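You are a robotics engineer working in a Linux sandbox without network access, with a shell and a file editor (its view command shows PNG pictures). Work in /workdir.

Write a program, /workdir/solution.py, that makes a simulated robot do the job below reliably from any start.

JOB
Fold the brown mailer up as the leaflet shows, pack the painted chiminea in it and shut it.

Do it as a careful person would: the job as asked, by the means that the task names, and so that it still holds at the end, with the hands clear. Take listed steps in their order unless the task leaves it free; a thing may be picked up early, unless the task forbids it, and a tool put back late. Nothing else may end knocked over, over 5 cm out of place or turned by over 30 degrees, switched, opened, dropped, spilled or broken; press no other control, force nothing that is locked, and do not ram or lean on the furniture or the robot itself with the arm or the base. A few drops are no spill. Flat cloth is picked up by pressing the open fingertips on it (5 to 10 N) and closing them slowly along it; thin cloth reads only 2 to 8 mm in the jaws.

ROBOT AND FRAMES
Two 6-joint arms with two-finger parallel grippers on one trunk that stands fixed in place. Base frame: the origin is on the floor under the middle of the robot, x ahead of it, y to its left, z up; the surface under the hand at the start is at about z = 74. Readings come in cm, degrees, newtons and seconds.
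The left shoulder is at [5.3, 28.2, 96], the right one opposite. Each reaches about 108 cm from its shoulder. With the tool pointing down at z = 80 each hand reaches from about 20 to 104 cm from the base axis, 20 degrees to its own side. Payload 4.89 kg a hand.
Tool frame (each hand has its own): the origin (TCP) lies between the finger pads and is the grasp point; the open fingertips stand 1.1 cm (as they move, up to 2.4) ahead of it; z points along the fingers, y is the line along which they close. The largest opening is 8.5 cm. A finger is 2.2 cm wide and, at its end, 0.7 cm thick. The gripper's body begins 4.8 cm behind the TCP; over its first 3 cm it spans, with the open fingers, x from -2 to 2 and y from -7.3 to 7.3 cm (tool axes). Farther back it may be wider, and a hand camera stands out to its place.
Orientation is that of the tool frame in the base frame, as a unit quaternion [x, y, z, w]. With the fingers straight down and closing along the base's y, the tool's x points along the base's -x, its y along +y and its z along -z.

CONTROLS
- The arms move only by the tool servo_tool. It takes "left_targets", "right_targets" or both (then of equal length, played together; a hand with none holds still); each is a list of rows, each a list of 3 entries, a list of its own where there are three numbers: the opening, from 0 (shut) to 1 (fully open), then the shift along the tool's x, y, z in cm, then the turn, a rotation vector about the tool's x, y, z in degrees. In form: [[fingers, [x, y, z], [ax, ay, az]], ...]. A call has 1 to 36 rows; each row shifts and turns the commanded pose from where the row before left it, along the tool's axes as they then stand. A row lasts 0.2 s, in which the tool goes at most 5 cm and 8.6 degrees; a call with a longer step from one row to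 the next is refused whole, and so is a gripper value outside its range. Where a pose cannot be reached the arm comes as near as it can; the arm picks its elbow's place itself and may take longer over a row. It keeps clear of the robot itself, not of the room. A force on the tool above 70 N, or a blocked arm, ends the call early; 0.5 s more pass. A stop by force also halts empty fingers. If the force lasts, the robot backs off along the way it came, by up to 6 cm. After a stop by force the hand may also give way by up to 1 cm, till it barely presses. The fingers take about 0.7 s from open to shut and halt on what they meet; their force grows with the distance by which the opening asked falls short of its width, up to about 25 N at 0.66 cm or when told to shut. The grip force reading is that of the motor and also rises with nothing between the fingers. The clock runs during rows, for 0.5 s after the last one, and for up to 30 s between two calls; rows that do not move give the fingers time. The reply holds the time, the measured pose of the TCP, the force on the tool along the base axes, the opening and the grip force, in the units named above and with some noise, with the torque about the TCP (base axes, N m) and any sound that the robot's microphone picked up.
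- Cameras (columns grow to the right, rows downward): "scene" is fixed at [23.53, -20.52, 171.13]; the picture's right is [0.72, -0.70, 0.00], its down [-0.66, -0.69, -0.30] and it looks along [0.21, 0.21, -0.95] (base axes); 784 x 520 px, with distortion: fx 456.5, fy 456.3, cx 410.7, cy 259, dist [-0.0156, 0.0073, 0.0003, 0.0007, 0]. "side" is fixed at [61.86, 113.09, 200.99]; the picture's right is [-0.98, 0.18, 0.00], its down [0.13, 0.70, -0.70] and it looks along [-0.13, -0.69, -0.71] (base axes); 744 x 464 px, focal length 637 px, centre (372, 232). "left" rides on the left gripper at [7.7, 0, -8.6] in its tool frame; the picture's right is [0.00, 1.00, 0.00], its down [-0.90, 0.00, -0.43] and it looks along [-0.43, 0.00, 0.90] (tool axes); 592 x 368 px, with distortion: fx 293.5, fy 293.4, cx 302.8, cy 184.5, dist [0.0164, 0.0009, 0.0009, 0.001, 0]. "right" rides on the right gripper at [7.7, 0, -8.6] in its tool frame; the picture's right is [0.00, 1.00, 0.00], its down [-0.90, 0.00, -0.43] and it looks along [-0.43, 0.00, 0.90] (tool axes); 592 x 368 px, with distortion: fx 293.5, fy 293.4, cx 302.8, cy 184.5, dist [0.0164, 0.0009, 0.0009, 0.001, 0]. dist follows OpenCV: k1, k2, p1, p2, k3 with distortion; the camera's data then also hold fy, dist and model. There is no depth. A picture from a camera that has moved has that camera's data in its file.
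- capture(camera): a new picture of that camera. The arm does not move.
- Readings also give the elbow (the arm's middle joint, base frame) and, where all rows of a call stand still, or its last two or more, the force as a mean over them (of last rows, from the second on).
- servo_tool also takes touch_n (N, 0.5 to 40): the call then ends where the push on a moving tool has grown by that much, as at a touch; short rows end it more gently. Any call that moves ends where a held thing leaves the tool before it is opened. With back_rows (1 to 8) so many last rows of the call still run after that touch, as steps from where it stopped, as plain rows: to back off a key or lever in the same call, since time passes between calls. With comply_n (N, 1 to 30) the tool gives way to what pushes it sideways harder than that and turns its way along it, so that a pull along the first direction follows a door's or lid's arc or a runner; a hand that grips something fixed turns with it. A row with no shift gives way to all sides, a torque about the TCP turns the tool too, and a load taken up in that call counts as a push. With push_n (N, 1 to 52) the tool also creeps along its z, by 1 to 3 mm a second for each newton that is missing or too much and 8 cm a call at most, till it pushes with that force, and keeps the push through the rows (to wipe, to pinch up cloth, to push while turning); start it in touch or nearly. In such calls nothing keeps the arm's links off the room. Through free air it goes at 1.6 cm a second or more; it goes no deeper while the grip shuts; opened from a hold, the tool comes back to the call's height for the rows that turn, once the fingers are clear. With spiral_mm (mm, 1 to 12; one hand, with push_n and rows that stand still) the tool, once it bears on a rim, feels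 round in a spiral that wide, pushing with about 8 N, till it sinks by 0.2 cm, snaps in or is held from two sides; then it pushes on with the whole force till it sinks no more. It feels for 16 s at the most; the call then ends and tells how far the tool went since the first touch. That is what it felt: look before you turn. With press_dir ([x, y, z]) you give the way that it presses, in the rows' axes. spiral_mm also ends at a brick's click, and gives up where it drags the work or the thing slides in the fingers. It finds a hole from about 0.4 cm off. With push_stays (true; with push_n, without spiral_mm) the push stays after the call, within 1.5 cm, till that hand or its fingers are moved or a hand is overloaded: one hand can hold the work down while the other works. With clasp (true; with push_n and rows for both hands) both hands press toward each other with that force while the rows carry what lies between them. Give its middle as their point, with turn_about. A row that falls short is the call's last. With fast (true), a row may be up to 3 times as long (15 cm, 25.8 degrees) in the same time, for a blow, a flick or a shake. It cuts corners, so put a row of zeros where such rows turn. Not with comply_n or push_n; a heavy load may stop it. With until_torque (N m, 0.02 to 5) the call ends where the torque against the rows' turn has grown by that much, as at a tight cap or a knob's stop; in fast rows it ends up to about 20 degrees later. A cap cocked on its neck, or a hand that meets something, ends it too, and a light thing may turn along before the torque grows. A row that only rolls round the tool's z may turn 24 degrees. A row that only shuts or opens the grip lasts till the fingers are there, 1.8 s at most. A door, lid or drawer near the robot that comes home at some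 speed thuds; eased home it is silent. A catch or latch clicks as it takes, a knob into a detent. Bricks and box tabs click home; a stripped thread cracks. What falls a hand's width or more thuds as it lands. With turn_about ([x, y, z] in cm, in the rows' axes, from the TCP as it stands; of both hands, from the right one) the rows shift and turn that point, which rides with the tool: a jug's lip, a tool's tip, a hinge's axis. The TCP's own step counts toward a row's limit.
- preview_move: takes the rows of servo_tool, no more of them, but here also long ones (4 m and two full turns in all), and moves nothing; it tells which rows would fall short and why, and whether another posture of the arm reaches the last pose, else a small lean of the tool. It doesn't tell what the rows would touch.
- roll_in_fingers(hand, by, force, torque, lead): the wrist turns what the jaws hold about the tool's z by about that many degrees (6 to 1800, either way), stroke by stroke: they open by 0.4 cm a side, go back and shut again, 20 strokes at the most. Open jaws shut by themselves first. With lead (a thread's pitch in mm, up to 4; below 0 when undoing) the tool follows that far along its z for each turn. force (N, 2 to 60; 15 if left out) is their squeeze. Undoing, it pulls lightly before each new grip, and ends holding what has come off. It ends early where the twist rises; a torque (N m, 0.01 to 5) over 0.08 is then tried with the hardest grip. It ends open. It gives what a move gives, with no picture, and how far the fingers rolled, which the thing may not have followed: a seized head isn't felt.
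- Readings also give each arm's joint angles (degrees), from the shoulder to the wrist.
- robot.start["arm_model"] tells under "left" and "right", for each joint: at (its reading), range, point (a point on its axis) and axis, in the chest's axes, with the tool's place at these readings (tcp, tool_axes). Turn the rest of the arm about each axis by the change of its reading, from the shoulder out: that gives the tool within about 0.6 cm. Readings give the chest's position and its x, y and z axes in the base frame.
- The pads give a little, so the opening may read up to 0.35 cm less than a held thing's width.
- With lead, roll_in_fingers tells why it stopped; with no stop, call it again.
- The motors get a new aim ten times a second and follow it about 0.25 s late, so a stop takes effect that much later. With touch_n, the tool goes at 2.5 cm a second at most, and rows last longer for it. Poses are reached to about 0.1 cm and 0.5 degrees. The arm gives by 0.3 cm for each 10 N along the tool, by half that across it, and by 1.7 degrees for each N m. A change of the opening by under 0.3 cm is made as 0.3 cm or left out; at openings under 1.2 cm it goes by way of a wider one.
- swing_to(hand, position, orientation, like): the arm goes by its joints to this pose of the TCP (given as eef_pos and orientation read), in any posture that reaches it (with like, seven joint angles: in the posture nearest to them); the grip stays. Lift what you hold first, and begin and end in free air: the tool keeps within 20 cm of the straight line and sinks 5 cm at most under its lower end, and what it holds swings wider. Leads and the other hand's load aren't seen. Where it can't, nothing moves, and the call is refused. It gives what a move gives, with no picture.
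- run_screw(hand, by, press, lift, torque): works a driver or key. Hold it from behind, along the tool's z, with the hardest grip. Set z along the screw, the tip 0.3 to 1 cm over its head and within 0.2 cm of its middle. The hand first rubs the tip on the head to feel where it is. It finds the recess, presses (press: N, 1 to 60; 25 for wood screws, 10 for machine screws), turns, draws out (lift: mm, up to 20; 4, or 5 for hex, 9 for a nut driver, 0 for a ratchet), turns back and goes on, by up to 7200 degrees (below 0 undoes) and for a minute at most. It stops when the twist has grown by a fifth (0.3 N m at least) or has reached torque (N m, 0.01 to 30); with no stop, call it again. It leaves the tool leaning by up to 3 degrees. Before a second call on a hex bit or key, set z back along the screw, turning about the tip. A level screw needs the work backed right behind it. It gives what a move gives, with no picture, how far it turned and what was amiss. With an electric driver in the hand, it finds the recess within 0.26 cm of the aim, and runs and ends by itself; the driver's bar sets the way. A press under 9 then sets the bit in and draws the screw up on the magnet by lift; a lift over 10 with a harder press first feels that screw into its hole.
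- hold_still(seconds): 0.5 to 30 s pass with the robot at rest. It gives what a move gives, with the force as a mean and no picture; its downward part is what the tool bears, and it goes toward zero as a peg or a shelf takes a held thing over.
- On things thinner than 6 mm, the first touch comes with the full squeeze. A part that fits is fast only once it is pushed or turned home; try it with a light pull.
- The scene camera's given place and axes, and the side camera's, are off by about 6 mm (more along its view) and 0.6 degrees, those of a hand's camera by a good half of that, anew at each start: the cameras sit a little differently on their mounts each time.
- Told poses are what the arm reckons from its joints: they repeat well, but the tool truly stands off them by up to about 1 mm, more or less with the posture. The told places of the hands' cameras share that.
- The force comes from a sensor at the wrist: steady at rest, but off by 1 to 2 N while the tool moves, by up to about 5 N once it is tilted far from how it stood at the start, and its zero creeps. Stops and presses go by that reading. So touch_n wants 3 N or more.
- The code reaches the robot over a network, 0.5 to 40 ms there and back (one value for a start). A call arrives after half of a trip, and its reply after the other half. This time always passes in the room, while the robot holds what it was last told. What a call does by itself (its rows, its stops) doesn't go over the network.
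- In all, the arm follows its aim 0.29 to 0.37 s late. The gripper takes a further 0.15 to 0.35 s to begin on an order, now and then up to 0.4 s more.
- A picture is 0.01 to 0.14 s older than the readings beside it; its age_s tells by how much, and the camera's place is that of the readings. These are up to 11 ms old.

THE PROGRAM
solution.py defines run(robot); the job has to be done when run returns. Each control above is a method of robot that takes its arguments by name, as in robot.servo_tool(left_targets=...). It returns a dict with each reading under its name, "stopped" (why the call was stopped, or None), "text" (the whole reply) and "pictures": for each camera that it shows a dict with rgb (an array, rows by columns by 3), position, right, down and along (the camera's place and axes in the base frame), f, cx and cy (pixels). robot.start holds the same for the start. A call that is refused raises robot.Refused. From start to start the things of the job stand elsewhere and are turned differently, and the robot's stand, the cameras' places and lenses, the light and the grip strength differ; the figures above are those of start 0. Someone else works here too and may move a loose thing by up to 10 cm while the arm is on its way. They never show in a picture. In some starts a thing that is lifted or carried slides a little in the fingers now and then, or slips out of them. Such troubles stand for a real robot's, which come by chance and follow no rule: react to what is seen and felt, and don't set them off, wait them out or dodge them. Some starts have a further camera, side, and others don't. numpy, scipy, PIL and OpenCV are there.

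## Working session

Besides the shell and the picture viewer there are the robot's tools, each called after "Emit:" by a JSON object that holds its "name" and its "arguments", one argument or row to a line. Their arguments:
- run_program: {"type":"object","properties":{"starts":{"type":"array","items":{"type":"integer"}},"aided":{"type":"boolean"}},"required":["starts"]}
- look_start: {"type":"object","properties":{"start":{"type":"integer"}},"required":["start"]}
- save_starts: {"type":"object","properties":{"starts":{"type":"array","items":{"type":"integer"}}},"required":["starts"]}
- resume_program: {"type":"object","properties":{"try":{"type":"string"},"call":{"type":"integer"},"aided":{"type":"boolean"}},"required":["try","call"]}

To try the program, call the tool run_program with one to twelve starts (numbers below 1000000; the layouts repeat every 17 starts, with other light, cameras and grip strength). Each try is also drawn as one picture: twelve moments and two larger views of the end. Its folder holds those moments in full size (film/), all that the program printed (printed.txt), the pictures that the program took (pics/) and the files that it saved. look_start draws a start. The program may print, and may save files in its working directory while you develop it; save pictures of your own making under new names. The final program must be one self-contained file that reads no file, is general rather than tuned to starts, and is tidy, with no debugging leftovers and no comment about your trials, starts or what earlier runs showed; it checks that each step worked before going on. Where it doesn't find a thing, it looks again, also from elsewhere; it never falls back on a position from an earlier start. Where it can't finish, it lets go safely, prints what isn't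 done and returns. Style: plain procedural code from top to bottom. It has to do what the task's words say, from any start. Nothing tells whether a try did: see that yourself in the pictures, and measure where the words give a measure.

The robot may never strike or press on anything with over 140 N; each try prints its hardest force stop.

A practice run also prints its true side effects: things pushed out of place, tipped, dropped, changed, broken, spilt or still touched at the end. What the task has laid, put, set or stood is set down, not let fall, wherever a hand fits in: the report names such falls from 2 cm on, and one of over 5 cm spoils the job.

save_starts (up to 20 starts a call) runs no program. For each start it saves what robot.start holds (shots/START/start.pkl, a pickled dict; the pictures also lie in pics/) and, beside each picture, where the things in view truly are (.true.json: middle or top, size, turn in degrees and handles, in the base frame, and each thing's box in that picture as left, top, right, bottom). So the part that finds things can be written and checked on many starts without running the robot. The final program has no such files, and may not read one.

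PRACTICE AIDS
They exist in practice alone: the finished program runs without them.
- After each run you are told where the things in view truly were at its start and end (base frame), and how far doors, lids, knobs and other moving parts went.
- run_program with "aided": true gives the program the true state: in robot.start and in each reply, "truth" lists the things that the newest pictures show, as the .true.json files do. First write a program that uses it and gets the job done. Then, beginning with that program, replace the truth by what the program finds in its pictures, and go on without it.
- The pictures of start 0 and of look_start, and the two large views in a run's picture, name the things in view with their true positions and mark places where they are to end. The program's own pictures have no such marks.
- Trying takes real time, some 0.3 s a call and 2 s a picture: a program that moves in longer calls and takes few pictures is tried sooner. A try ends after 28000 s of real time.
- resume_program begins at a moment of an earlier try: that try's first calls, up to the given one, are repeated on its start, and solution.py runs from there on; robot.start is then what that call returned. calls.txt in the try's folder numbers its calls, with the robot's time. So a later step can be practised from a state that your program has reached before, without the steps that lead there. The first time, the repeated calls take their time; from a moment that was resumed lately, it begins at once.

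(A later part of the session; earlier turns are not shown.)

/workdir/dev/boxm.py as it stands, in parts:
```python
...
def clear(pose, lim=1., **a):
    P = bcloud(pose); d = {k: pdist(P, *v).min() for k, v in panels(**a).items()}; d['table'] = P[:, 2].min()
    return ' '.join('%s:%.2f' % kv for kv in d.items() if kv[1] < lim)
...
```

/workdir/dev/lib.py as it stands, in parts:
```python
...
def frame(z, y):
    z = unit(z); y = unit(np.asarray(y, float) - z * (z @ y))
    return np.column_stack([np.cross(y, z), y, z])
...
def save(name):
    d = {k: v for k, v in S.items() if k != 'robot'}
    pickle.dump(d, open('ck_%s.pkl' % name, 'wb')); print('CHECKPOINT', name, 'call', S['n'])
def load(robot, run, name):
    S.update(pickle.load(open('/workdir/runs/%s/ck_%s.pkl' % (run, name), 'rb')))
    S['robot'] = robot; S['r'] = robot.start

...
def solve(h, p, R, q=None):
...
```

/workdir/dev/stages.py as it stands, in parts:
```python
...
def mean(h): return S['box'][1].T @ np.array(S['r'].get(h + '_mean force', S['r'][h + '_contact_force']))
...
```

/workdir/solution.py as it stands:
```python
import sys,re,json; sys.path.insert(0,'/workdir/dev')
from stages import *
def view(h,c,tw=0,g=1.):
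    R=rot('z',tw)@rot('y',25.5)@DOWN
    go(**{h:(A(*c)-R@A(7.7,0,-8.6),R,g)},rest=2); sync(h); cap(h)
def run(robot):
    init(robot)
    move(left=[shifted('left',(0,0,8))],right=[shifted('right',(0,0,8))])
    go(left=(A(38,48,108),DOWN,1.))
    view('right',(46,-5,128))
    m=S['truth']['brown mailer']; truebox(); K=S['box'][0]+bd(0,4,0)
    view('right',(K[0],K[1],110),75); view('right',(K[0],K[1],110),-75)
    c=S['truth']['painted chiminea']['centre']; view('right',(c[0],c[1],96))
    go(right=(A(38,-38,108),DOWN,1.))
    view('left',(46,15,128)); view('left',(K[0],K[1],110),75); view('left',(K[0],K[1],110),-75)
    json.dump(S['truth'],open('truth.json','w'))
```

View /tmp/a.png

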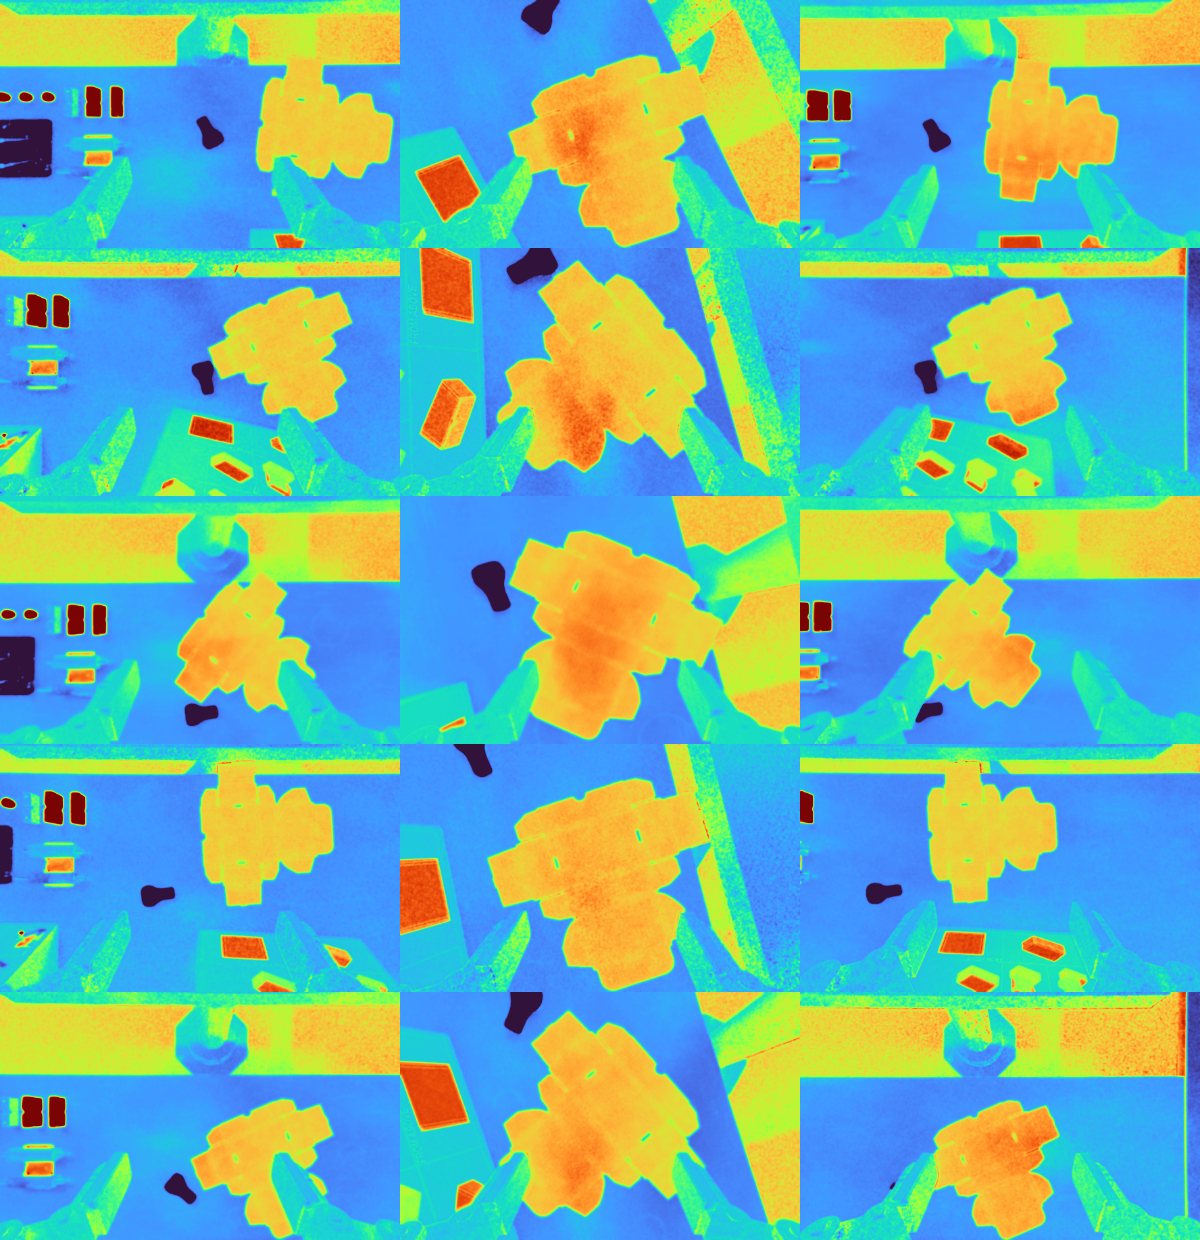

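```bash
cd /workdir
cat > dev/p1_base.py <<'E'
"""Folds the brown mailer, packs the chiminea in it and shuts it.

Lengths are in cm and angles in degrees. The box frame has its origin on the table under the middle of
the mailer's floor, X toward the right side flap, Y toward the lid and Z up. A pose is the tuple
(TCP position, tool axes, opening in cm), in the base frame.
"""
import cv2
import numpy as np
from scipy.spatial.transform import Rotation

TABLE = 74.0
OPEN = 8.5
UP = np.array([0., 0., 1.])
DOWN = np.diag([-1., 1., -1.])
CAMERA = np.array([7.7, 0., -8.6])
HAND = {1: 'right', -1: 'left'}

# Half the floor's length and width, the walls' height and the lid's depth, from crease to crease.
LONG, WIDE, HIGH, DEEP = 8.33, 5.13, 5.11, 9.95

# The mailer is folded with its lid away from the robot, where both hands reach all round it.
WORK_X, WORK_Y, WORK_YAW = 46., 10., -90.

S = {}      # the robot, its last reply, each hand's commanded pose and the map of the table
FIT = {}    # the mailer's place and folds and the right camera's mounting error, as last seen


# ---------------------------------------------------------------- geometry

def vec(*values):
    return np.array(values, float)


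def sin(angle):
    return np.sin(np.radians(angle))


def cos(angle):
    return np.cos(np.radians(angle))


def toward(azimuth):
    return vec(cos(azimuth), sin(azimuth), 0)


def turn(rotation_vector):
    return Rotation.from_rotvec(rotation_vector, degrees=True).as_matrix()


def box_axes():
    return turn(UP * FIT['yaw'])


def in_base(point):
    return vec(FIT['x'], FIT['y'], TABLE) + box_axes() @ vec(*point)


def in_box(point):
    return (point - in_base((0, 0, 0))) @ box_axes()


def tool(lean=0., azimuth=0., twist=0.):
    """Tool axes with the fingers down, twisted about the vertical, the body leaning toward the azimuth."""
    return turn(toward(azimuth + 90) * lean) @ turn(UP * twist) @ DOWN


def lean_and_twist(axes):
    """The inverse of tool: the lean as a level rotation vector, with the twist as the third entry."""
    swing = Rotation.align_vectors([-axes[:, 2]], [UP])[0]
    level = swing.as_matrix().T @ axes
    return swing.as_rotvec(degrees=True) + UP * np.degrees(np.arctan2(-level[1, 0], -level[0, 0]))


def finger_length(width):
    """How far the fingertips stand ahead of the TCP."""
    return np.interp(width / OPEN, (0, .1, .25, .5, .75, 1), (2.38, 2.43, 2.42, 2.24, 1.79, 1.09))


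def at(point, axes, width=0.):
    """The pose with the middle of the fingertips at a point; point and axes are in the box frame."""
    axes = box_axes() @ axes
    return in_base(point) - axes[:, 2] * finger_length(width), axes, width


def edgewise(point, azimuth, lean=0., width=0., out=0.):
    """The pose leaning and closing along the azimuth, camera toward the robot, in which the point lies
    on the line of the fingertips, `out` toward the azimuth from its middle."""
    twist = (azimuth + FIT['yaw'] + 190) % 180 - 100 - FIT['yaw']
    along = toward(azimuth) * cos(lean) - UP * sin(lean)
    return at(vec(*point) - along * out, tool(lean, azimuth, twist), width)


def shifted(pose, shift, width=None):
    return pose[0] + shift, pose[1], pose[2] if width is None else width


# ---------------------------------------------------------------- motion

def call(name, **arguments):
    reply = getattr(S['robot'], name)(**arguments)
    if 'right_eef_pos' in reply:
        S['reply'] = reply
    return reply


def grip_width(hand):
    return S['reply'][hand + '_grip_width']


def force(hand):
    """The force on the tool, in the box's axes."""
    return vec(*S['reply'][hand + '_contact_force']) @ box_axes()


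def resync(hand):
    """Takes the measured pose as the one that the next move starts from."""
    reply = S['reply']
    width = S[hand][2] if hand in S else min(grip_width(hand), OPEN)
    S[hand] = vec(*reply[hand + '_eef_pos']), Rotation.from_quat(reply[hand + '_orientation']).as_matrix(), width


def fingertips(hand):
    """The measured middle of the fingertips, in the box frame."""
    axes = Rotation.from_quat(S['reply'][hand + '_orientation']).as_matrix()
    return in_box(vec(*S['reply'][hand + '_eef_pos']) + axes[:, 2] * finger_length(S[hand][2]))


def subdivide(start, path, step, swing):
    """The poses of single rows along a path. The twist never passes the far side, where the wrist ends."""
    poses = []
    for end in path:
        a, b = lean_and_twist(start[1]), lean_and_twist(end[1])
        angle = np.linalg.norm((b - a)[:2]) + abs((b - a)[2])
        count = int(np.ceil(max(np.linalg.norm(end[0] - start[0]) / step, angle / swing, 1) - 1e-3))
        for share in np.arange(1, count + 1) / count:
            c = a + (b - a) * share
            poses.append((start[0] + (end[0] - start[0]) * share, turn(c * (1, 1, 0)) @ turn(c * UP) @ DOWN, end[2]))
        start = end
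    return poses


def move(hand, path, step=4., swing=8., rest=0, carrying=False, **options):
    """Moves a hand through a list of poses. Returns the last reply; raises where the move went wrong."""
    poses = subdivide(S[hand], path, step, swing)
    poses += poses[-1:] * rest
    while poses:
        part, poses = poses[:36], poses[36:]
        rows = []
        for pose in part:
            position, axes, _ = S[hand]
            rotation = Rotation.from_matrix(axes.T @ pose[1]).as_rotvec(degrees=True)
            rows.append([min(pose[2] / OPEN, 1.), ((pose[0] - position) @ axes).tolist(), rotation.tolist()])
            S[hand] = pose
        reply = call('servo_tool', **{hand + '_targets': rows}, **options)
        stopped = 'out of reach' if 'out of reach' in reply['text'] else reply['stopped']
        if stopped or 'push_n' in options:
            resync(hand)
        if stopped and 'as much as was asked' in stopped:
            break
        if stopped and (carrying or 'left the tool' not in stopped):
            raise RuntimeError('the %s hand was stopped: %s' % (hand, stopped))
        if stopped:
            # Card that slides off a pushing finger also ends the call: go on from the nearest row.
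            misses = [np.linalg.norm(pose[0] - S[hand][0]) + 5 * np.linalg.norm(pose[1] - S[hand][1]) for pose in part]
            poses = subdivide(S[hand], part[int(np.argmin(misses)) + 1:] + poses, 4., 8.)
    return reply


def travel(hand, pose, height=14.):
    """Through free air to a pose: up to the height, across, and down."""
    top = max(TABLE + height, pose[0][2])
    path = [shifted(pose, UP * (top - pose[0][2])), pose]
    if S[hand][0][2] < top - .5:
        path.insert(0, shifted(S[hand], UP * (top - S[hand][0][2])))
    move(hand, path, rest=2)
    resync(hand)


def set_grip(hand, width, rest=4):
    """Opens or shuts the fingers in place and returns the opening reached."""
    move(hand, [shifted(S[hand], 0, width)], rest=rest)
    return grip_width(hand)


def rise(hand, by):
    resync(hand)
    move(hand, [shifted(S[hand], UP * by)], rest=2)
    resync(hand)


def go_aside(hand, distance=28.):
    """Lifts a hand clear of the mailer and waits with it on its own side."""
    resync(hand)
    y = FIT['y'] + (distance if hand == 'left' else -distance)
    lifted = shifted(S[hand], UP * max(TABLE + 15 - S[hand][0][2], 0))
    move(hand, [lifted, (vec(42, y, TABLE + 24), DOWN, S[hand][2])], rest=2)
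    resync(hand)
E
cat > dev/p2_see.py <<'E'


# ---------------------------------------------------------------- the mailer's shape

def list_panels():
    """Name -> (parent, point on the crease, axis of the fold, outline), all as on the flat blank."""
    def rectangle(x0, x1, y0, y1):
        return [(x0, y0), (x1, y0), (x1, y1), (x0, y1)]

    tuck = [(6.7, 20.19), (6.7, 22.8), (6.1, 24.1), (4.8, 24.6)]
    panels = {
        'floor': (None, (0, 0), (1, 0), rectangle(-LONG, LONG, -WIDE, WIDE)),
        'front': ('floor', (0, -WIDE), (-1, 0), rectangle(-7.97, 7.97, -10.24, -WIDE)),
        'back': ('floor', (0, WIDE), (1, 0), rectangle(-7.97, 7.97, WIDE, 10.24)),
        'lid': ('back', (0, 10.24), (1, 0), rectangle(-7.2, 7.2, 10.24, 20.19)),
        'tuck': ('lid', (0, 20.19), (1, 0), tuck + [(-x, y) for x, y in tuck[::-1]]),
    }
    ear = [(7.97, 5.5), (12.85, 5.5), (12.85, 8.6), (10.3, 10), (7.97, 10)]
    wing = [(7.2, 10.3), (9, 10.8), (10.6, 12.2), (11.45, 14.5), (11.45, 17.9), (7.2, 19.4)]
    for side, name in HAND.items():
        for part, parent, outline in (
                ('front ear', 'front', [(x, -y) for x, y in ear]),
                ('back ear', 'back', ear),
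                ('wing', 'lid', wing),
                ('outer', 'floor', rectangle(LONG, 13.43, -5.3, 5.3)),
                ('top', name + ' outer', rectangle(13.43, 14.11, -5.2, 5.2)),
                ('inner', name + ' top', [(14.11, -4.9), (19.1, -4.6), (19.1, 4.6), (14.11, 4.9)])):
            outline = [(side * x, y) for x, y in outline]
            panels[name + ' ' + part] = (parent, (outline[0][0], 0), (0, -side), outline)
    return panels


PANELS = list_panels()
MOUNT = ['pitch', 'pan', 'roll', 'mount right', 'mount down', 'mount along']


def panel_corners(fit, eye):
    """For each panel, the corners (base frame) of the face that is turned to the eye."""
    frames = {None: (turn(UP * fit['yaw']), vec(fit['x'], fit['y'], TABLE + .14))}
    faces = []
    for name, (parent, crease, axis, outline) in PANELS.items():
        axes, origin = frames[parent]
        folded = axes @ turn(vec(*axis, 0) * fit.get(name, 0))
        origin = origin + (axes - folded) @ vec(*crease, 0)
        frames[name] = folded, origin
        normal = folded[:, 2] * np.sign((eye - origin) @ folded[:, 2])
        faces.append(origin + np.array(outline) @ folded[:, :2].T + .14 * normal)
    return faces


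# ---------------------------------------------------------------- pictures

def read_picture(picture, hand):
    """A view: the camera, and maps of brightness, of warmth (red over blue) and of what no gripper hides.
    Brightness and warmth are relative to the grey of the table."""
    lens = np.array([[picture['f'], 0, picture['cx']], [0, picture.get('fy', picture['f']), picture['cy']], [0, 0, 1]])
    rgb = cv2.undistort(np.float32(picture['rgb']), lens, vec(*picture.get('dist', [0] * 5)))
    rgb = cv2.GaussianBlur(rgb, (0, 0), .7) + 4
    warmth, light = np.log(rgb[..., 0] / rgb[..., 2]), rgb.mean(axis=2)
    grey = (abs(warmth) < .33) & (light > .6 * np.percentile(light, 90))
    warmth, light = warmth - np.percentile(warmth[grey], 40), light / np.median(light[grey])
    black = np.uint8((light < .45) & (abs(cv2.blur(warmth, (5, 5))) < .36))
    black = cv2.morphologyEx(black, cv2.MORPH_OPEN, np.ones((7, 7)))
    seen = cv2.dilate(black, cv2.getStructuringElement(cv2.MORPH_ELLIPSE, (27, 27))) == 0
    seen[:5] = seen[-5:] = seen[:, :8] = seen[:, -8:] = False
    axes = np.column_stack([picture['right'], picture['down'], picture['along']])
    return {'hand': hand, 'lens': lens, 'position': vec(*picture['position']), 'axes': axes,
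            'warmth': warmth, 'light': light, 'seen': seen}


def snap(hand):
    return read_picture(call('capture', camera=hand)['pictures'][hand], hand)


def photograph(target, distance, lean=0., twist=0.):
    """A view of a base point through the right hand's camera, which looks straight down at a lean of 25."""
    axes = tool(lean, twist, twist)
    position = target - axes @ (vec(-.43, 0, .9) * distance + CAMERA)
    travel('right', (position, axes, OPEN))
    return snap('right')


def camera_of(view, fit):
    """The camera's place and axes, corrected by the mounting error where that is known."""
    error = vec(*[fit.get(name, 0) for name in MOUNT]) * (view['hand'] == 'right')
    return view['position'] + view['axes'] @ error[3:], view['axes'] @ turn(error[:3])


def project(view, points, fit):
    eye, axes = camera_of(view, fit)
    rays = (points - eye) @ axes @ view['lens'].T
    return rays[..., :2] / np.maximum(rays[..., 2:], .5)


def sample(image, pixels):
    return cv2.remap(np.float32(image), np.float32(pixels), None, cv2.INTER_LINEAR)


def grid(middle, half, cell, z=TABLE):
    """Base points of a square, level grid; rows run along y and columns along x."""
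    steps = np.arange(-half, half + cell / 2, cell)
    x, y = np.meshgrid(middle[0] + steps, middle[1] + steps)
    return np.dstack([x, y, np.full_like(x, z)])


def from_above(views, points, channel):
    """A channel at grid points, from the first view that shows each, and which of them any view shows."""
    values, known = np.zeros(points.shape[:2], np.float32), np.zeros(points.shape[:2], bool)
    for view in views:
        pixels = project(view, points, FIT)
        fresh = (sample(view['seen'], pixels) > .99) & ~known
        values[fresh] = sample(view[channel], pixels)[fresh]
        known |= fresh
    return values, known


def fill(shape, polygons):
    mask = np.zeros(shape, np.uint8)
    for polygon in polygons:
        cv2.fillPoly(mask, [np.int32(np.round(polygon * 8))], 1, shift=3)
    return mask


def outlines(view, fit):
    return [project(view, face, fit) for face in panel_corners(fit, view['position'])]


def card_score(view, fit):
    """How well the mailer's silhouette covers what is card-coloured, and nothing else, in pixels."""
    inside = (fill(view['seen'].shape, outlines(view, fit)) > 0) & view['seen']
    return np.clip((view['warmth'][inside] - .28) * 7, -1, 1).sum()


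# ---------------------------------------------------------------- finding the mailer

def search(views, yaws):
    """Puts the mailer where its silhouette, at one of the yaws, best matches card on bare ground."""
    cell, half = .5, 30
    points = grid((WORK_X, WORK_Y), 60, cell)
    warmth, known = from_above(views, points, 'warmth')
    card = np.float32(np.clip((warmth - .28) * 7, -1, 1) * known)
    eye, middle = views[0]['position'], in_base((0, 0, 0))
    found = []
    for yaw in yaws:
        faces = panel_corners({**FIT, 'yaw': yaw}, eye)
        cast = [eye + (face - eye) * (eye[2] - TABLE) / (eye[2] - face[:, 2:]) for face in faces]
        shape = fill((int(2 * half / cell) + 1,) * 2, [((face - middle)[:, :2] + half) / cell for face in cast])
        rim = cv2.dilate(shape, np.ones((13, 13))) - shape
        scores = cv2.matchTemplate(card, np.float32(shape / shape.sum() - rim / rim.sum()), cv2.TM_CCORR)
        _, score, _, (column, row) = cv2.minMaxLoc(scores)
        found.append((score, *(points[row, column, :2] + half), yaw))
    _, FIT['x'], FIT['y'], FIT['yaw'] = max(found)


def match_edges(view, reach):
    """Looks for the card's edge across the silhouette. Returns a matrix that turns the projected corners into
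    offsets across it, the offsets at which the edge was found, and the number of places looked at."""
    polygons = outlines(view, FIT)
    corners, covered = np.vstack(polygons), fill(view['seen'].shape, polygons)
    mixes, normals, first = [], [], 0
    for polygon in polygons:
        outward = np.sign(cv2.contourArea(np.float32(polygon), oriented=True))
        for i in range(len(polygon)):
            j = (i + 1) % len(polygon)
            edge = polygon[j] - polygon[i]
            length = np.linalg.norm(edge)
            for along in np.arange(4, min(length - 3, 800), 4):
                mix = np.zeros(len(corners))
                mix[[first + i, first + j]] = 1 - along / length, along / length
                mixes.append(mix)
                normals.append(vec(edge[1], -edge[0]) * outward / length)
        first += len(polygon)
    mixes, normals = np.array(mixes), np.array(normals)
    offsets = np.arange(-reach - 3, reach + 4)
    lines = (mixes @ corners)[:, None] + normals[:, None] * offsets[:, None]
    usable = (sample(covered, lines[:, offsets >= 2]).max(axis=1) < .1) & (sample(view['seen'], lines).min(axis=1) > .9)
    profile = np.clip(sample(view['warmth'], lines), -.05, .6)
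    drop = cv2.filter2D(profile, -1, np.float32([[1, 2, 2, 0, -2, -2, -1]]) / 5)
    peak, rows = 3 + np.argmax(drop[:, 3:-3], axis=1), np.arange(len(drop))
    before, best, after = drop[rows, peak - 1], drop[rows, peak], drop[rows, peak + 1]
    found = usable & (best > .14) & (best > before) & (best >= after)
    offset = offsets[peak] + (after - before) / np.maximum(2 * (2 * best - before - after), 1e-6)
    across = (mixes[:, :, None] * normals[:, None]).reshape(len(mixes), -1)[found]
    return across, across @ corners.ravel() + offset[found], usable.sum()


def refine(views, spreads):
    """Fits the place and the named entries of FIT, each held near its value by its spread, to the card's
    edges. Returns the share of the silhouette along which an edge was found."""
    spreads = {'x': 3, 'y': 3, 'yaw': 10, **spreads}
    names, spread = list(spreads), vec(*spreads.values())
    prior = vec(*[FIT[name] for name in names])
    for reach in (12, 9, 6, 4, 3, 3):
        slopes, misses, looked = [], [], 0
        for view in views:
            across, offsets, count = match_edges(view, reach)
            now = np.vstack(outlines(view, FIT)).ravel()
            nudged = [np.vstack(outlines(view, {**FIT, name: FIT[name] + .01})).ravel() - now for name in names]
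            slopes.append(across @ np.array(nudged).T / .01 * spread)
            misses.append(offsets - across @ now)
            looked += count
        slopes, misses = np.vstack(slopes), np.concatenate(misses)
        strayed = (vec(*[FIT[name] for name in names]) - prior) / spread
        change = np.zeros(len(names))
        for _ in range(5):
            weighted = slopes.T * .5 / (1 + ((misses - slopes @ change) / (reach / 4)) ** 2)
            change = np.linalg.solve(weighted @ slopes + np.eye(len(names)), weighted @ misses - strayed)
        for name, value in zip(names, change * spread):
            FIT[name] += value
    return np.sum(abs(misses - slopes @ change) < 1.5) / max(looked, 60)
E
cat > dev/build.py <<'E'
import glob
open('/workdir/dev/core.py','w').write(''.join(open(f).read() for f in sorted(glob.glob('/workdir/dev/p[0-9]_*.py'))))
E
python dev/build.py; cat > dev/off.py <<'E'
import sys,glob,json,time; sys.path.insert(0,'/workdir/dev')
from core import *
import core, vis
np.set_printoptions(precision=2,suppress=True,linewidth=200)
def ld(f): return read_picture(vis.load(f),'right')
def overlay(v,f,k=1):
    c=vis.load(f); im=cv2.undistort(c['rgb'],v['lens'],c['dist'])[:,:,::-1].copy()
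    im[~v['seen']]//=2; im=cv2.resize(im,None,fx=k,fy=k,interpolation=cv2.INTER_CUBIC)
    for p in outlines(v,FIT): cv2.polylines(im,[np.int32(((p+.5)*k-.5)*16)],True,(0,255,0),1,cv2.LINE_AA,4)
    return im
def reset(): FIT.clear(); FIT.update(dict.fromkeys(list(PANELS)+MOUNT,0.),x=WORK_X,y=WORK_Y,yaw=0.)
E
cat > /tmp/t.py <<'E'
import sys; sys.path.insert(0,'/workdir/dev')
from off import *
ims=[]; acc=[]
for s in (22,27,29,30,20):
  fs=[f for f in sorted(glob.glob('runs/065_start%d/pics/*.png'%s)) if '/000' not in f]
  m=json.load(open('runs/065_start%d/truth.json'%s))['brown mailer']
  for g in ((0,1,2),(4,5,6)):
    reset(); V=[ld(fs[i]) for i in g]; t=time.time()
    search(V[:1],range(-180,180,5)); a=vec(FIT['x'],FIT['y'],FIT['yaw'])-vec(*m['centre'][:2],m['yaw']); t1=time.time()
    q=refine(V[:1],{}); q2=refine(V,dict(zip(MOUNT,(.4,)*6)))
    print(s,a,'%.2f %.2f'%(q,q2),vec(FIT['x'],FIT['y'],FIT['yaw'])-vec(*m['centre'][:2],m['yaw']),vec(*[FIT[k] for k in MOUNT]),'%.1f %.1f'%(t1-t,time.time()-t1))
    for v in V[1:]:
        P=grid((0,0),27,.05,0); P=vec(FIT['x'],FIT['y'],74.28)+P@box_axes().T
        w,k=from_above([v],P,'light'); u,k=from_above([v],P,'warmth'); acc.append((w,u,k))
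  ims.append(overlay(V[1],fs[5]))
cv2.imwrite('/tmp/a.png',np.vstack([np.hstack(ims[:2]),np.hstack(ims[2:4])]))
w=sum(a[0] for a in acc)/np.maximum(sum(a[2]*1 for a in acc),1); u=sum(a[1] for a in acc)/np.maximum(sum(a[2]*1 for a in acc),1)
np.save('/tmp/u.npy',u); np.save('/tmp/w.npy',w)
im=np.uint8(np.clip(np.dstack([w*(1-u*.8),w*(1-u*.3),w*(1+u*.4)])*170,0,255))
for n,(p,c,a,o) in PANELS.items(): cv2.polylines(im,[np.int32((np.array(o)+27)*20*16)],True,(0,255,0),1,cv2.LINE_AA,4)
cv2.imwrite('/tmp/b.png',im[300:1060,120:960][::-1])
E
python /tmp/t.py
```

```text
22 [-0.5 -0.1 -3. ] 0.74 0.75 [-0.22  0.13 -0.27] [ 0.16 -0.01 -0.08  0.18  0.19  0.04] 0.1 0.2
22 [1.  0.4 2. ] 0.85 0.78 [-0.01  0.11 -0.08] [ 0.06 -0.1   0.17 -0.08 -0.36  0.09] 0.1 0.2
27 [0.1 0.3 1. ] 0.80 0.84 [-0.16  0.14 -0.56] [ 0.38 -0.38  0.08  0.04  0.13  0.12] 0.1 0.2
27 [ 0.1 -0.7  1. ] 0.85 0.86 [-0.   -0.04 -0.69] [-0.03 -0.12  0.17  0.47  0.08 -0.44] 0.1 0.2
29 [ 0.5  0.1 -2. ] 0.75 0.81 [-0.07 -0.11 -0.24] [ 0.28 -0.   -0.11 -0.22 -0.33 -0.26] 0.1 0.2
29 [-0.5  0.1 -2. ] 0.81 0.83 [-0.04 -0.03 -0.19] [ 0.03 -0.21 -0.07  0.11  0.23 -0.06] 0.1 0.2
30 [0.8 0.1 1. ] 0.70 0.82 [ 0.05  0.1  -0.64] [ 0.15 -0.13 -0.2   0.18 -0.31  0.48] 0.1 0.2
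30 [0.3 0.1 1. ] 0.82 0.83 [-0.2   0.1  -0.74] [-0.05  0.09  0.01  0.13 -0.01 -0.39] 0.1 0.2
20 [-0.5 -0.9  2. ] 0.89 0.80 [-0.08 -0.06  0.28] [-0.3   0.34  0.05  0.19 -0.05 -0.13] 0.1 0.2
20 [ 0.  -0.4  2. ] 0.86 0.84 [-0.01 -0.05  0.71] [ 0.19 -0.1  -0.32  0.18 -0.1  -0.4 ] 0.1 0.2
```

View /tmp/b.png

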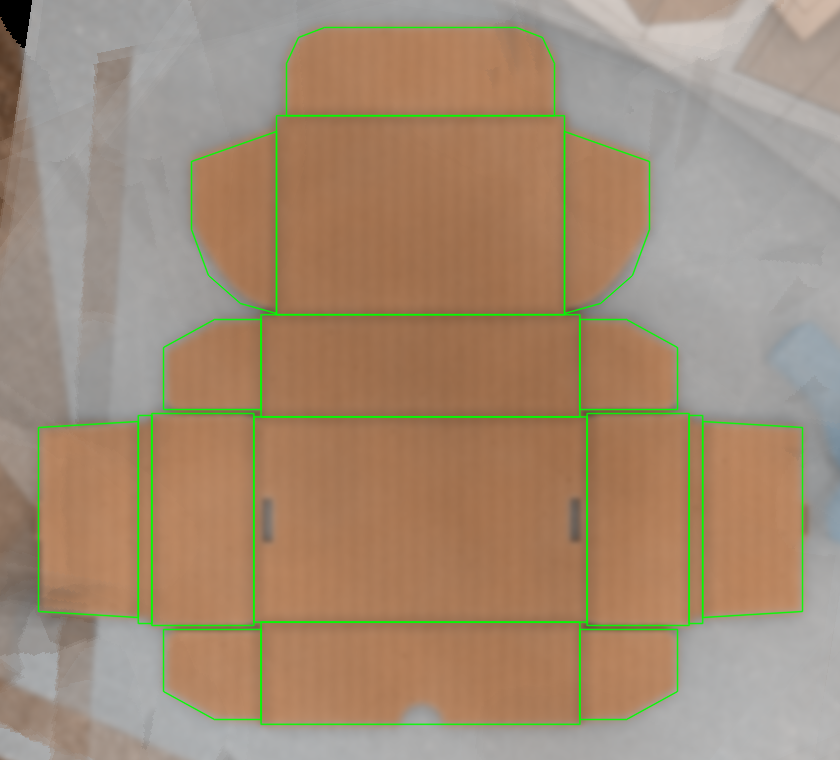

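```bash
cd /workdir; cat > /tmp/t2.py <<'E'
import numpy as np,cv2
np.set_printoptions(precision=2,suppress=True,linewidth=220)
u=np.load('/tmp/u.npy'); u=(u+u[:,::-1])/2
cs,_=cv2.findContours(np.uint8(u>.26),cv2.RETR_EXTERNAL,cv2.CHAIN_APPROX_NONE)
c=[c for c in cs if cv2.pointPolygonTest(c,(540,540),False)>0][0]
p=cv2.approxPolyDP(c,1.3,True)[:,0]*.05-27
print([tuple(x) for x in np.round(p[p[:,0]>=0],2).tolist()])
E
python /tmp/t2.py
```

```text
[(4.45, 24.6), (5.3, 24.45), (5.9, 24.1), (6.2, 23.8), (6.55, 23.2), (6.7, 22.5), (6.7, 20.5), (7.15, 20.1), (7.3, 19.6), (7.6, 19.35), (10.95, 18.2), (11.35, 17.85), (11.35, 14.8), (10.7, 13.5), (9.6, 11.95), (8.7, 11.1), (7.9, 10.65), (7.75, 10.5), (7.75, 10.35), (8.4, 9.95), (10.25, 9.8), (12.6, 8.4), (12.7, 8.15), (12.7, 6.1), (12.45, 5.6), (12.55, 5.3), (13.25, 5.2), (13.75, 4.8), (18.4, 4.6), (18.85, 4.5), (19.0, 4.3), (19.05, 1.15), (19.35, 0.5), (19.3, -0.75), (19.1, -1.2), (19.0, -4.3), (18.7, -4.55), (17.4, -4.7), (13.9, -4.8), (13.6, -4.9), (13.3, -5.2), (12.5, -5.35), (12.4, -5.6), (12.7, -6.2), (12.7, -8.2), (12.6, -8.45), (10.2, -9.85), (8.55, -9.95), (7.8, -10.2), (1.35, -10.2), (1.1, -10.0), (0.7, -9.4), (0.1, -9.15)]
```

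```bash
cd /workdir; python - <<'E'
p='dev/p2_see.py'; s=open(p).read()
s=s.replace("tuck = [(6.7, 20.19), (6.7, 22.8), (6.1, 24.1), (4.8, 24.6)]","tuck = [(6.7, 20.19), (6.7, 22.7), (6.2, 23.85), (4.9, 24.6)]")
s=s.replace("ear = [(7.97, 5.5), (12.85, 5.5), (12.85, 8.6), (10.3, 10), (7.97, 10)]","ear = [(7.97, 5.5), (12.73, 5.5), (12.73, 8.35), (10.25, 9.85), (7.97, 9.95)]")
s=s.replace("wing = [(7.2, 10.3), (9, 10.8), (10.6, 12.2), (11.45, 14.5), (11.45, 17.9), (7.2, 19.4)]","wing = [(7.2, 10.4), (8.6, 11), (9.9, 12.3), (11.4, 14.7), (11.4, 18.05), (7.2, 19.5)]")
s=s.replace("rectangle(LONG, 13.43, -5.3, 5.3)","rectangle(LONG, 13.43, -5.2, 5.2)").replace("rectangle(13.43, 14.11, -5.2, 5.2)","rectangle(13.43, 14.11, -4.8, 4.8)")
s=s.replace("[(14.11, -4.9), (19.1, -4.6), (19.1, 4.6), (14.11, 4.9)]","[(14.11, -4.8), (19.05, -4.58), (19.05, 4.58), (14.11, 4.8)]")
open(p,'w').write(s)
E
python dev/build.py; python /tmp/t.py
cat > /tmp/t3.py <<'E'
import sys; sys.path.insert(0,'/workdir/dev')
from off import *
reset(); ims=[]
for s in range(17):
    f='shots/%d/pics/000_%s.png'%(s,'left' if s in (2,12,13) else 'right'); v=ld(f)
    L=cv2.GaussianBlur(np.log(v['light']),(0,0),1.); g=np.hypot(cv2.Sobel(L,-1,1,0),cv2.Sobel(L,-1,0,1))/8
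    w=cv2.blur(v['warmth'],(5,5))
    im=np.uint8(np.clip(v['light']*120,0,255))[...,None].repeat(3,2)
    im[abs(w)>.14,2]=255; im[g>.025,1]=255; im[~v['seen']]//=3
    ims.append(cv2.resize(im,(355,221),interpolation=cv2.INTER_AREA))
ims=ims[:16]
cv2.imwrite('/tmp/a.png',np.vstack([np.hstack(ims[i:i+4]) for i in range(0,16,4)]))
E
python /tmp/t3.py
```

```text
22 [ 0.5 -0.1  2. ] 0.83 0.87 [-0.18  0.11 -0.44] [0.14 0.03 0.09 0.16 0.17 0.1 ] 0.2 0.2
22 [1.  0.4 2. ] 0.90 0.90 [ 0.03  0.09 -0.15] [ 0.06 -0.05  0.31 -0.11 -0.36  0.16] 0.1 0.2
27 [0.1 0.3 1. ] 0.88 0.97 [-0.14  0.15 -0.6 ] [ 0.33 -0.27  0.11 -0.03  0.09  0.29] 0.2 0.2
27 [ 0.1 -0.7  1. ] 0.98 0.96 [-0.   -0.02 -0.66] [-0.04  0.    0.15  0.4   0.07 -0.29] 0.1 0.2
29 [ 0.5  0.1 -2. ] 0.91 0.93 [-0.03 -0.16 -0.21] [ 0.28  0.1  -0.06 -0.29 -0.33 -0.2 ] 0.1 0.2
29 [-0.5  0.1 -2. ] 0.95 0.94 [-0.02 -0.06 -0.2 ] [ 0.01 -0.14  0.    0.08  0.21  0.  ] 0.1 0.2
30 [0.8 0.1 1. ] 0.85 0.95 [ 0.11  0.08 -0.6 ] [ 0.17 -0.1  -0.14  0.16 -0.29  0.54] 0.1 0.2
30 [0.3 0.1 1. ] 0.96 0.96 [-0.12  0.08 -0.66] [-0.05  0.13  0.03  0.1  -0.01 -0.35] 0.2 0.2
20 [-0.5 -0.9  2. ] 0.97 0.97 [-0.06 -0.05  0.28] [-0.45  0.44  0.03  0.12 -0.16  0.07] 0.1 0.2
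20 [ 0.  -0.4  2. ] 0.97 0.96 [-0.   -0.03  0.64] [ 0.03  0.09 -0.26  0.05 -0.22 -0.25] 0.1 0.2
```

View /tmp/a.png

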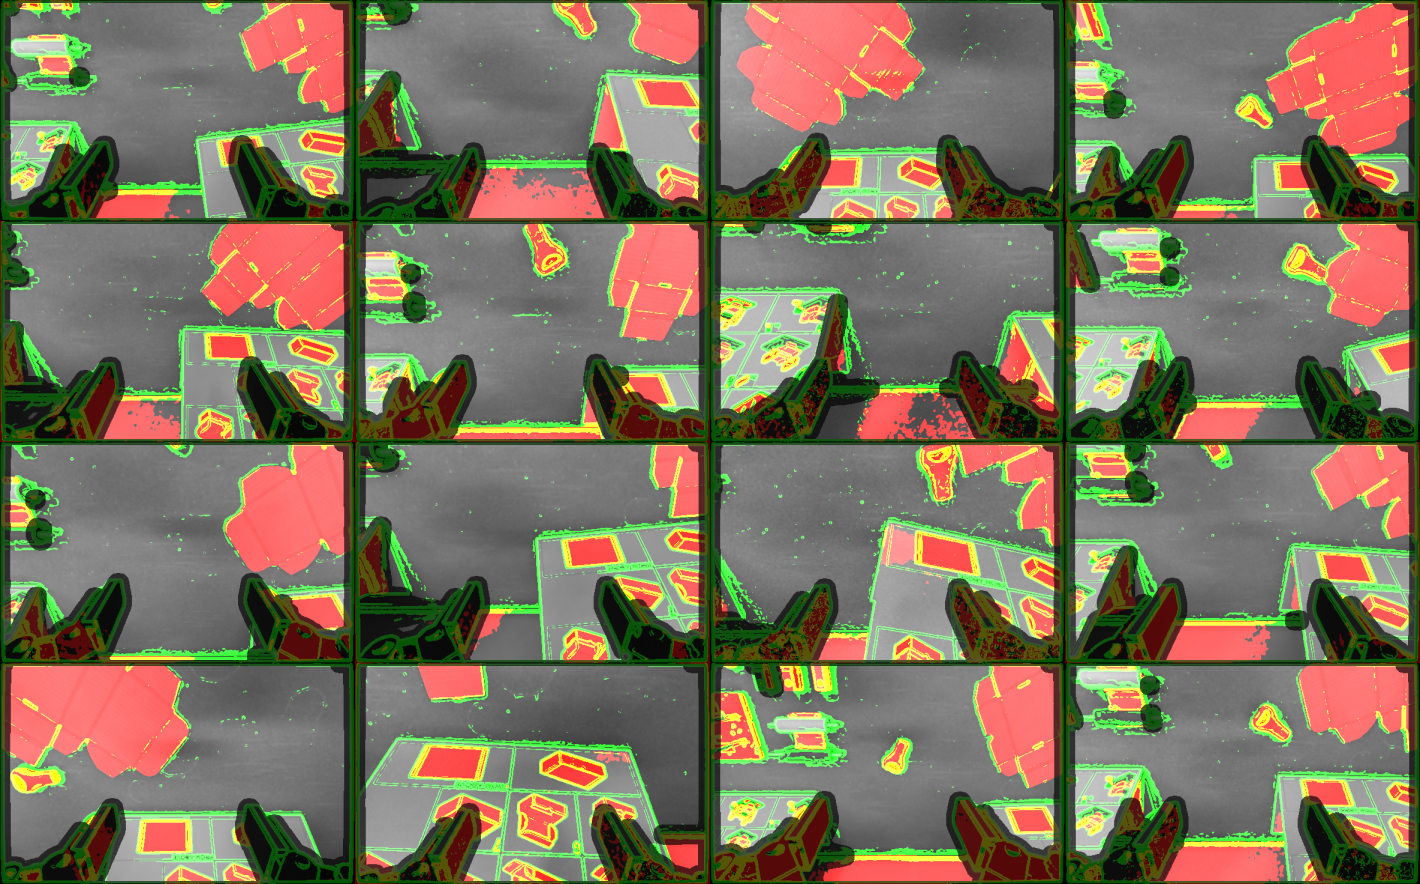

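```bash
cd /workdir; cut -c1-230 runs/045_start16/printed.txt | head -40; grep -h mean runs/045_start16/log.txt | head -3; grep -h "left the tool\|as much as" runs/06[0-4]*/log.txt | sort | uniq -c | cut -c1-260 | head -5; cut -c1-200 runs/062_start16/printed.txt | head -24
```

```text
chim grip 3.4
   19 z0 -0.01 u -0.24 N7.8 -> z2.83 N10.8 Z1.5 F=33.7 free F=10.9
   27 z0 -0.01 u -0.51 N8.4 -> z3.30 N4.1 Z-2.3 F=51.8
   28 up [0.05 3.59 3.61] [ 0.1 -5.4  1.6] F=71.1 err [0.  0.1] 0
34  z2.90 11N F=142.9 z2.58 14N F=147.9 z2.11 11N F=155.7 z1.80 15N F=160.1 err [0.  0.1] 0
36 free t=79 | r (3.05,-6.99,7.02) F(-0.4,0.6,-0.7) w0.00 | F=96 LFe=-44 RFe=-44 box [31.0, 16.0, 74.1] -79.0 t0
37 gripped t=82 | r (3.02,-5.01,1.61) F(-1.1,1.7,1.1) w0.26 | F=90 LFe=-44 RFe=-44 box [31.0, 16.0, 74.1] -79.0 t0
40 carried t=88 | r (3.04,-5.12,1.63) F(0.0,0.5,-0.1) w0.26 | F=90 LFe=-44 RFe=-44 box [32.5, 12.0, 74.2] -90.0 t0
err [0. 0.] -0
   55 z0 -0.03 u -0.14 N6.8 -> z2.48 N8.9 Z0.9 B=0.1 lid=0.2 tuck=32.8 free B=0.1 lid=0.1 tuck=10.6
   61 z0 -0.03 u -0.30 N6.7 -> z2.91 N5.3 Z-0.4 B=0.1 lid=1.6 tuck=49.3
   62 up [-0.08 -4.22  3.11] [-0.5  4.6  0.8] B=0.1 lid=0.1 tuck=87.2 err [ 0.1 -0.1] 1
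64 gripped t=133 | l (-2.01,20.14,2.01) F(0.6,0.4,2.1) w0.33 | F=90 tuck=89 LFe=-44? RFe=-44 box [32.4, 11.9, 74.2] -89.0 t0
CHECKPOINT tuck call 65
69 stop t=144 | r (12.73,-1.98,0.60) F(5.1,-1.4,27.4) w0.00 | F=90 tuck=89 LFe=-44? RFe=-44 Rt=1 box [32.5, 12.1, 74.2] -90.0 t0
70 up t=150 | l (-2.03,-3.40,14.49) F(0.7,-0.3,3.7) w0.33 | F=90 B=118 lid=8 tuck=-36 LFe=-44 RFe=-44 Rt=2 box [32.4, 12.1, 74.2] -89.0 t0
72 free t=162 | l (-2.11,18.12,21.15) F(-0.2,-0.4,0.1) w0.00 | F=90 B=67 lid=1 tuck=6 LFe=-44 RFe=-44 Rt=2 box [32.4, 12.1, 74.2] -90.0 t0
73 90 t=165 | l (2.99,5.71,4.58) F(1.3,0.6,0.0) w0.00 | F=90 B=89 lid=2 tuck=5 LFe=-44? RFe=-44 Rt=2 box [32.4, 12.1, 74.2] -90.0 t0
74 140 t=167 | l (3.03,2.44,3.39) F(-0.4,4.2,3.5) w0.00 | F=90 B=133 lid=-3 tuck=5 LFe=-44? RFe=-44 Rt=2 Rw=-4 box [32.4, 12.1, 74.2] -89.0 t0
80  z3.22 12N B=138.3 z3.02 17N B=141.3 z2.82 23N B=144.6 z2.59 31N B=147.9 z2.38 38N B=150.9 z2.05 43N B=155.6 err [-0.1 -0.1] 1
81 flat t=185 | l (3.02,1.24,1.43) F(-1.5,-1.7,30.8) w0.00 | F=90 B=162 lid=-46 tuck=5 LFe=-44? RFe=-44 LBe=-79 RBe=-79 Rt=2 Rw=-5 box [32.4, 12.1, 74.1] -89.0 t0
83 free t=189 | l (2.87,19.73,22.11) F(0.2,-0.1,-1.1) w0.00 | F=90 B=96 lid=-21 tuck=5 LFe=-44 RFe=-44 LBe=-79? RBe=-45 Rt=2 Rw=-1 box [32.4, 12.1, 74.2] -89.0 t0
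85 a t=191 | F=90 B=96 lid=-21 tuck=5 LFe=-44 RFe=-44 LBe=-45 RBe=-45 Rt=1 Rw=-1 box [32.4, 12.1, 74.2] -89.0 t0
CHECKPOINT a call 85
left_mean force: [0.11, -0.09, 0.11]
right_mean force: [0.15, 0.24, -0.3]
left_mean force: [0.09, 0.06, -0.22]
      1 stopped in row 18 (right hand): the held thing left the tool; the commanded pose is now the measured one
      1 stopped in row 4 (right hand): the held thing left the tool; the commanded pose is now the measured one
      1 stopped in row 6 (right hand): the force on the tool changed by as much as was asked; the commanded pose now lies on the row's line, as far along as the tool got
      1 stopped in row 7 (right hand): the force on the tool changed by as much as was asked; the commanded pose now lies on the row's line, as far along as the tool got
      1 stopped in row 8 (left hand): the force on the tool changed by as much as was asked; the commanded pose now lies on the row's line, as far along as the tool got
chim grip 3.33
230 down t=496 | r (-1.56,-0.61,0.93) F(-0.6,0.6,0.3) w3.33 | F=89 B=89 lid=-22 tuck=5 LFe=89? RFe=89? LBe=89 RBe=89? Lo=89 Lt=92 Li=87 Ro=89 Rt=91 Ri=88 Rw=-1 box [46.2, 9.2, 74.1] -91.0 t0
{'name': 'painted chiminea', 'centre': [45.5, 9.2, 75.6], 'size': [5.4, 8.1, 2.6], 'yaw': -1.0, 'tilt': 0, 'foot_top_z': [74.3, 76.9], 'n': 232}
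235 packed t=503 | l (-25.67,-4.46,19.67) F(0.6,0.2,-0.3) w0.00 | r (26.21,-3.78,19.77) F(-0.9,0.4,-0.8) w4.22 | F=89? B=89? lid=-22 tuck=5 LFe=89? RFe=89? LBe=89 RBe=89? Lo=89 Lt=92 Li=87 Ro=89 Rt=91
CHECKPOINT j call 235
239 lid held t=512 | l (-2.38,8.31,12.92) F(0.7,-0.9,0.6) w0.26 | F=89 B=89 lid=-21 LFe=89? RFe=89? LBe=89 RBe=89? Lo=89 Lt=92 Li=87 Ro=89 Rt=91 Ri=88 Rw=-1 box [46.2, 9.2, 74.1] -91.0 t0
240 upright t=514 | l (-2.39,5.18,13.57) F(0.2,0.9,0.6) w0.26 | F=89 B=91 lid=-1 LFe=89? RFe=89? LBe=89 RBe=89? Lo=89 Lt=92 Li=87 Ro=89 Rt=91 Ri=88 Rw=-1 box [46.3, 9.2, 74.2] -91.0 t0
242 wing t=522 | r (4.22,3.22,11.28) F(2.1,-0.4,1.4) w0.00 | F=89 B=91 lid=-1 LFe=89? RFe=89? LBe=89 RBe=89? Lo=89 Lt=92 Li=87 Ro=89 Rt=91 Ri=88 Rw=165 box [46.3, 9.2, 74.2] -91.0 t0
244 free t=528 | r (13.95,-2.09,14.22) F(1.2,1.4,1.1) w0.00 | F=90 B=91 lid=-1 LFe=89? RFe=89? LBe=89 RBe=89? Lo=89 Lt=92 Li=87 Ro=89 Rt=91 Ri=88 Rw=93 box [46.3, 9.2, 74.2] -91.0 t0
245 let go t=531 | l (-2.39,10.40,21.51) F(0.4,-0.6,-0.6) w3.00 | r (13.95,-2.08,14.23) F(1.1,1.3,1.6) w0.00 | F=90 B=91 lid=-15 LFe=89? RFe=89? LBe=89 RBe=89? Lo=89 Lt=92 Li=87 Ro=89 Rt=91 Ri=88 Rw=9
251 lid held t=545 | r (2.47,7.81,13.07) F(-0.7,0.7,-0.3) w0.26 | F=90 B=90 lid=-17 LFe=89? RFe=89? LBe=89 RBe=89? Lo=89 Lt=92 Li=87 Ro=89 Rt=91 Ri=88 Rw=93 box [46.1, 9.2, 74.4] -91.0 t2
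252 upright t=546 | r (2.52,5.11,13.55) F(-0.9,1.0,-0.5) w0.26 | F=90 B=90 lid=-1 LFe=89? RFe=89? LBe=89 RBe=89? Lo=89 Lt=92 Li=87 Ro=89 Rt=91 Ri=88 Rw=93 box [46.2, 9.1, 74.2] -91.0 t1
254 wing t=555 | l (-4.14,3.13,11.27) F(-0.4,-4.7,-1.5) w0.00 | F=90 B=90 lid=-1 LFe=89? RFe=89? LBe=89 RBe=89? Lo=89 Lt=92 Li=87 Ro=89 Rt=91 Ri=88 Lw=166 Rw=93 box [46.2, 9.1, 74.2] -91.0 t1
256 free t=560 | l (-13.95,-2.12,14.34) F(0.5,-1.8,-0.9) w0.00 | F=90 B=91 lid=-1 LFe=89? RFe=89? LBe=89 RBe=89? Lo=89 Lt=92 Li=87 Ro=89 Rt=91 Ri=88 Lw=94 Rw=93 box [46.2, 9.2, 74.2] -91.0 t0
259 top t=567 | l (-7.69,-1.09,5.54) F(-0.1,-0.8,13.4) w0.00 | F=90 B=91 LFe=89? RFe=89? LBe=89 RBe=89? Lo=90 Lt=92 Li=87 Ro=89 Rt=91 Ri=88 Lw=94 Rw=93 box [46.2, 9.1, 74.2] -91.0 t0
CHECKPOINT k call 260
```

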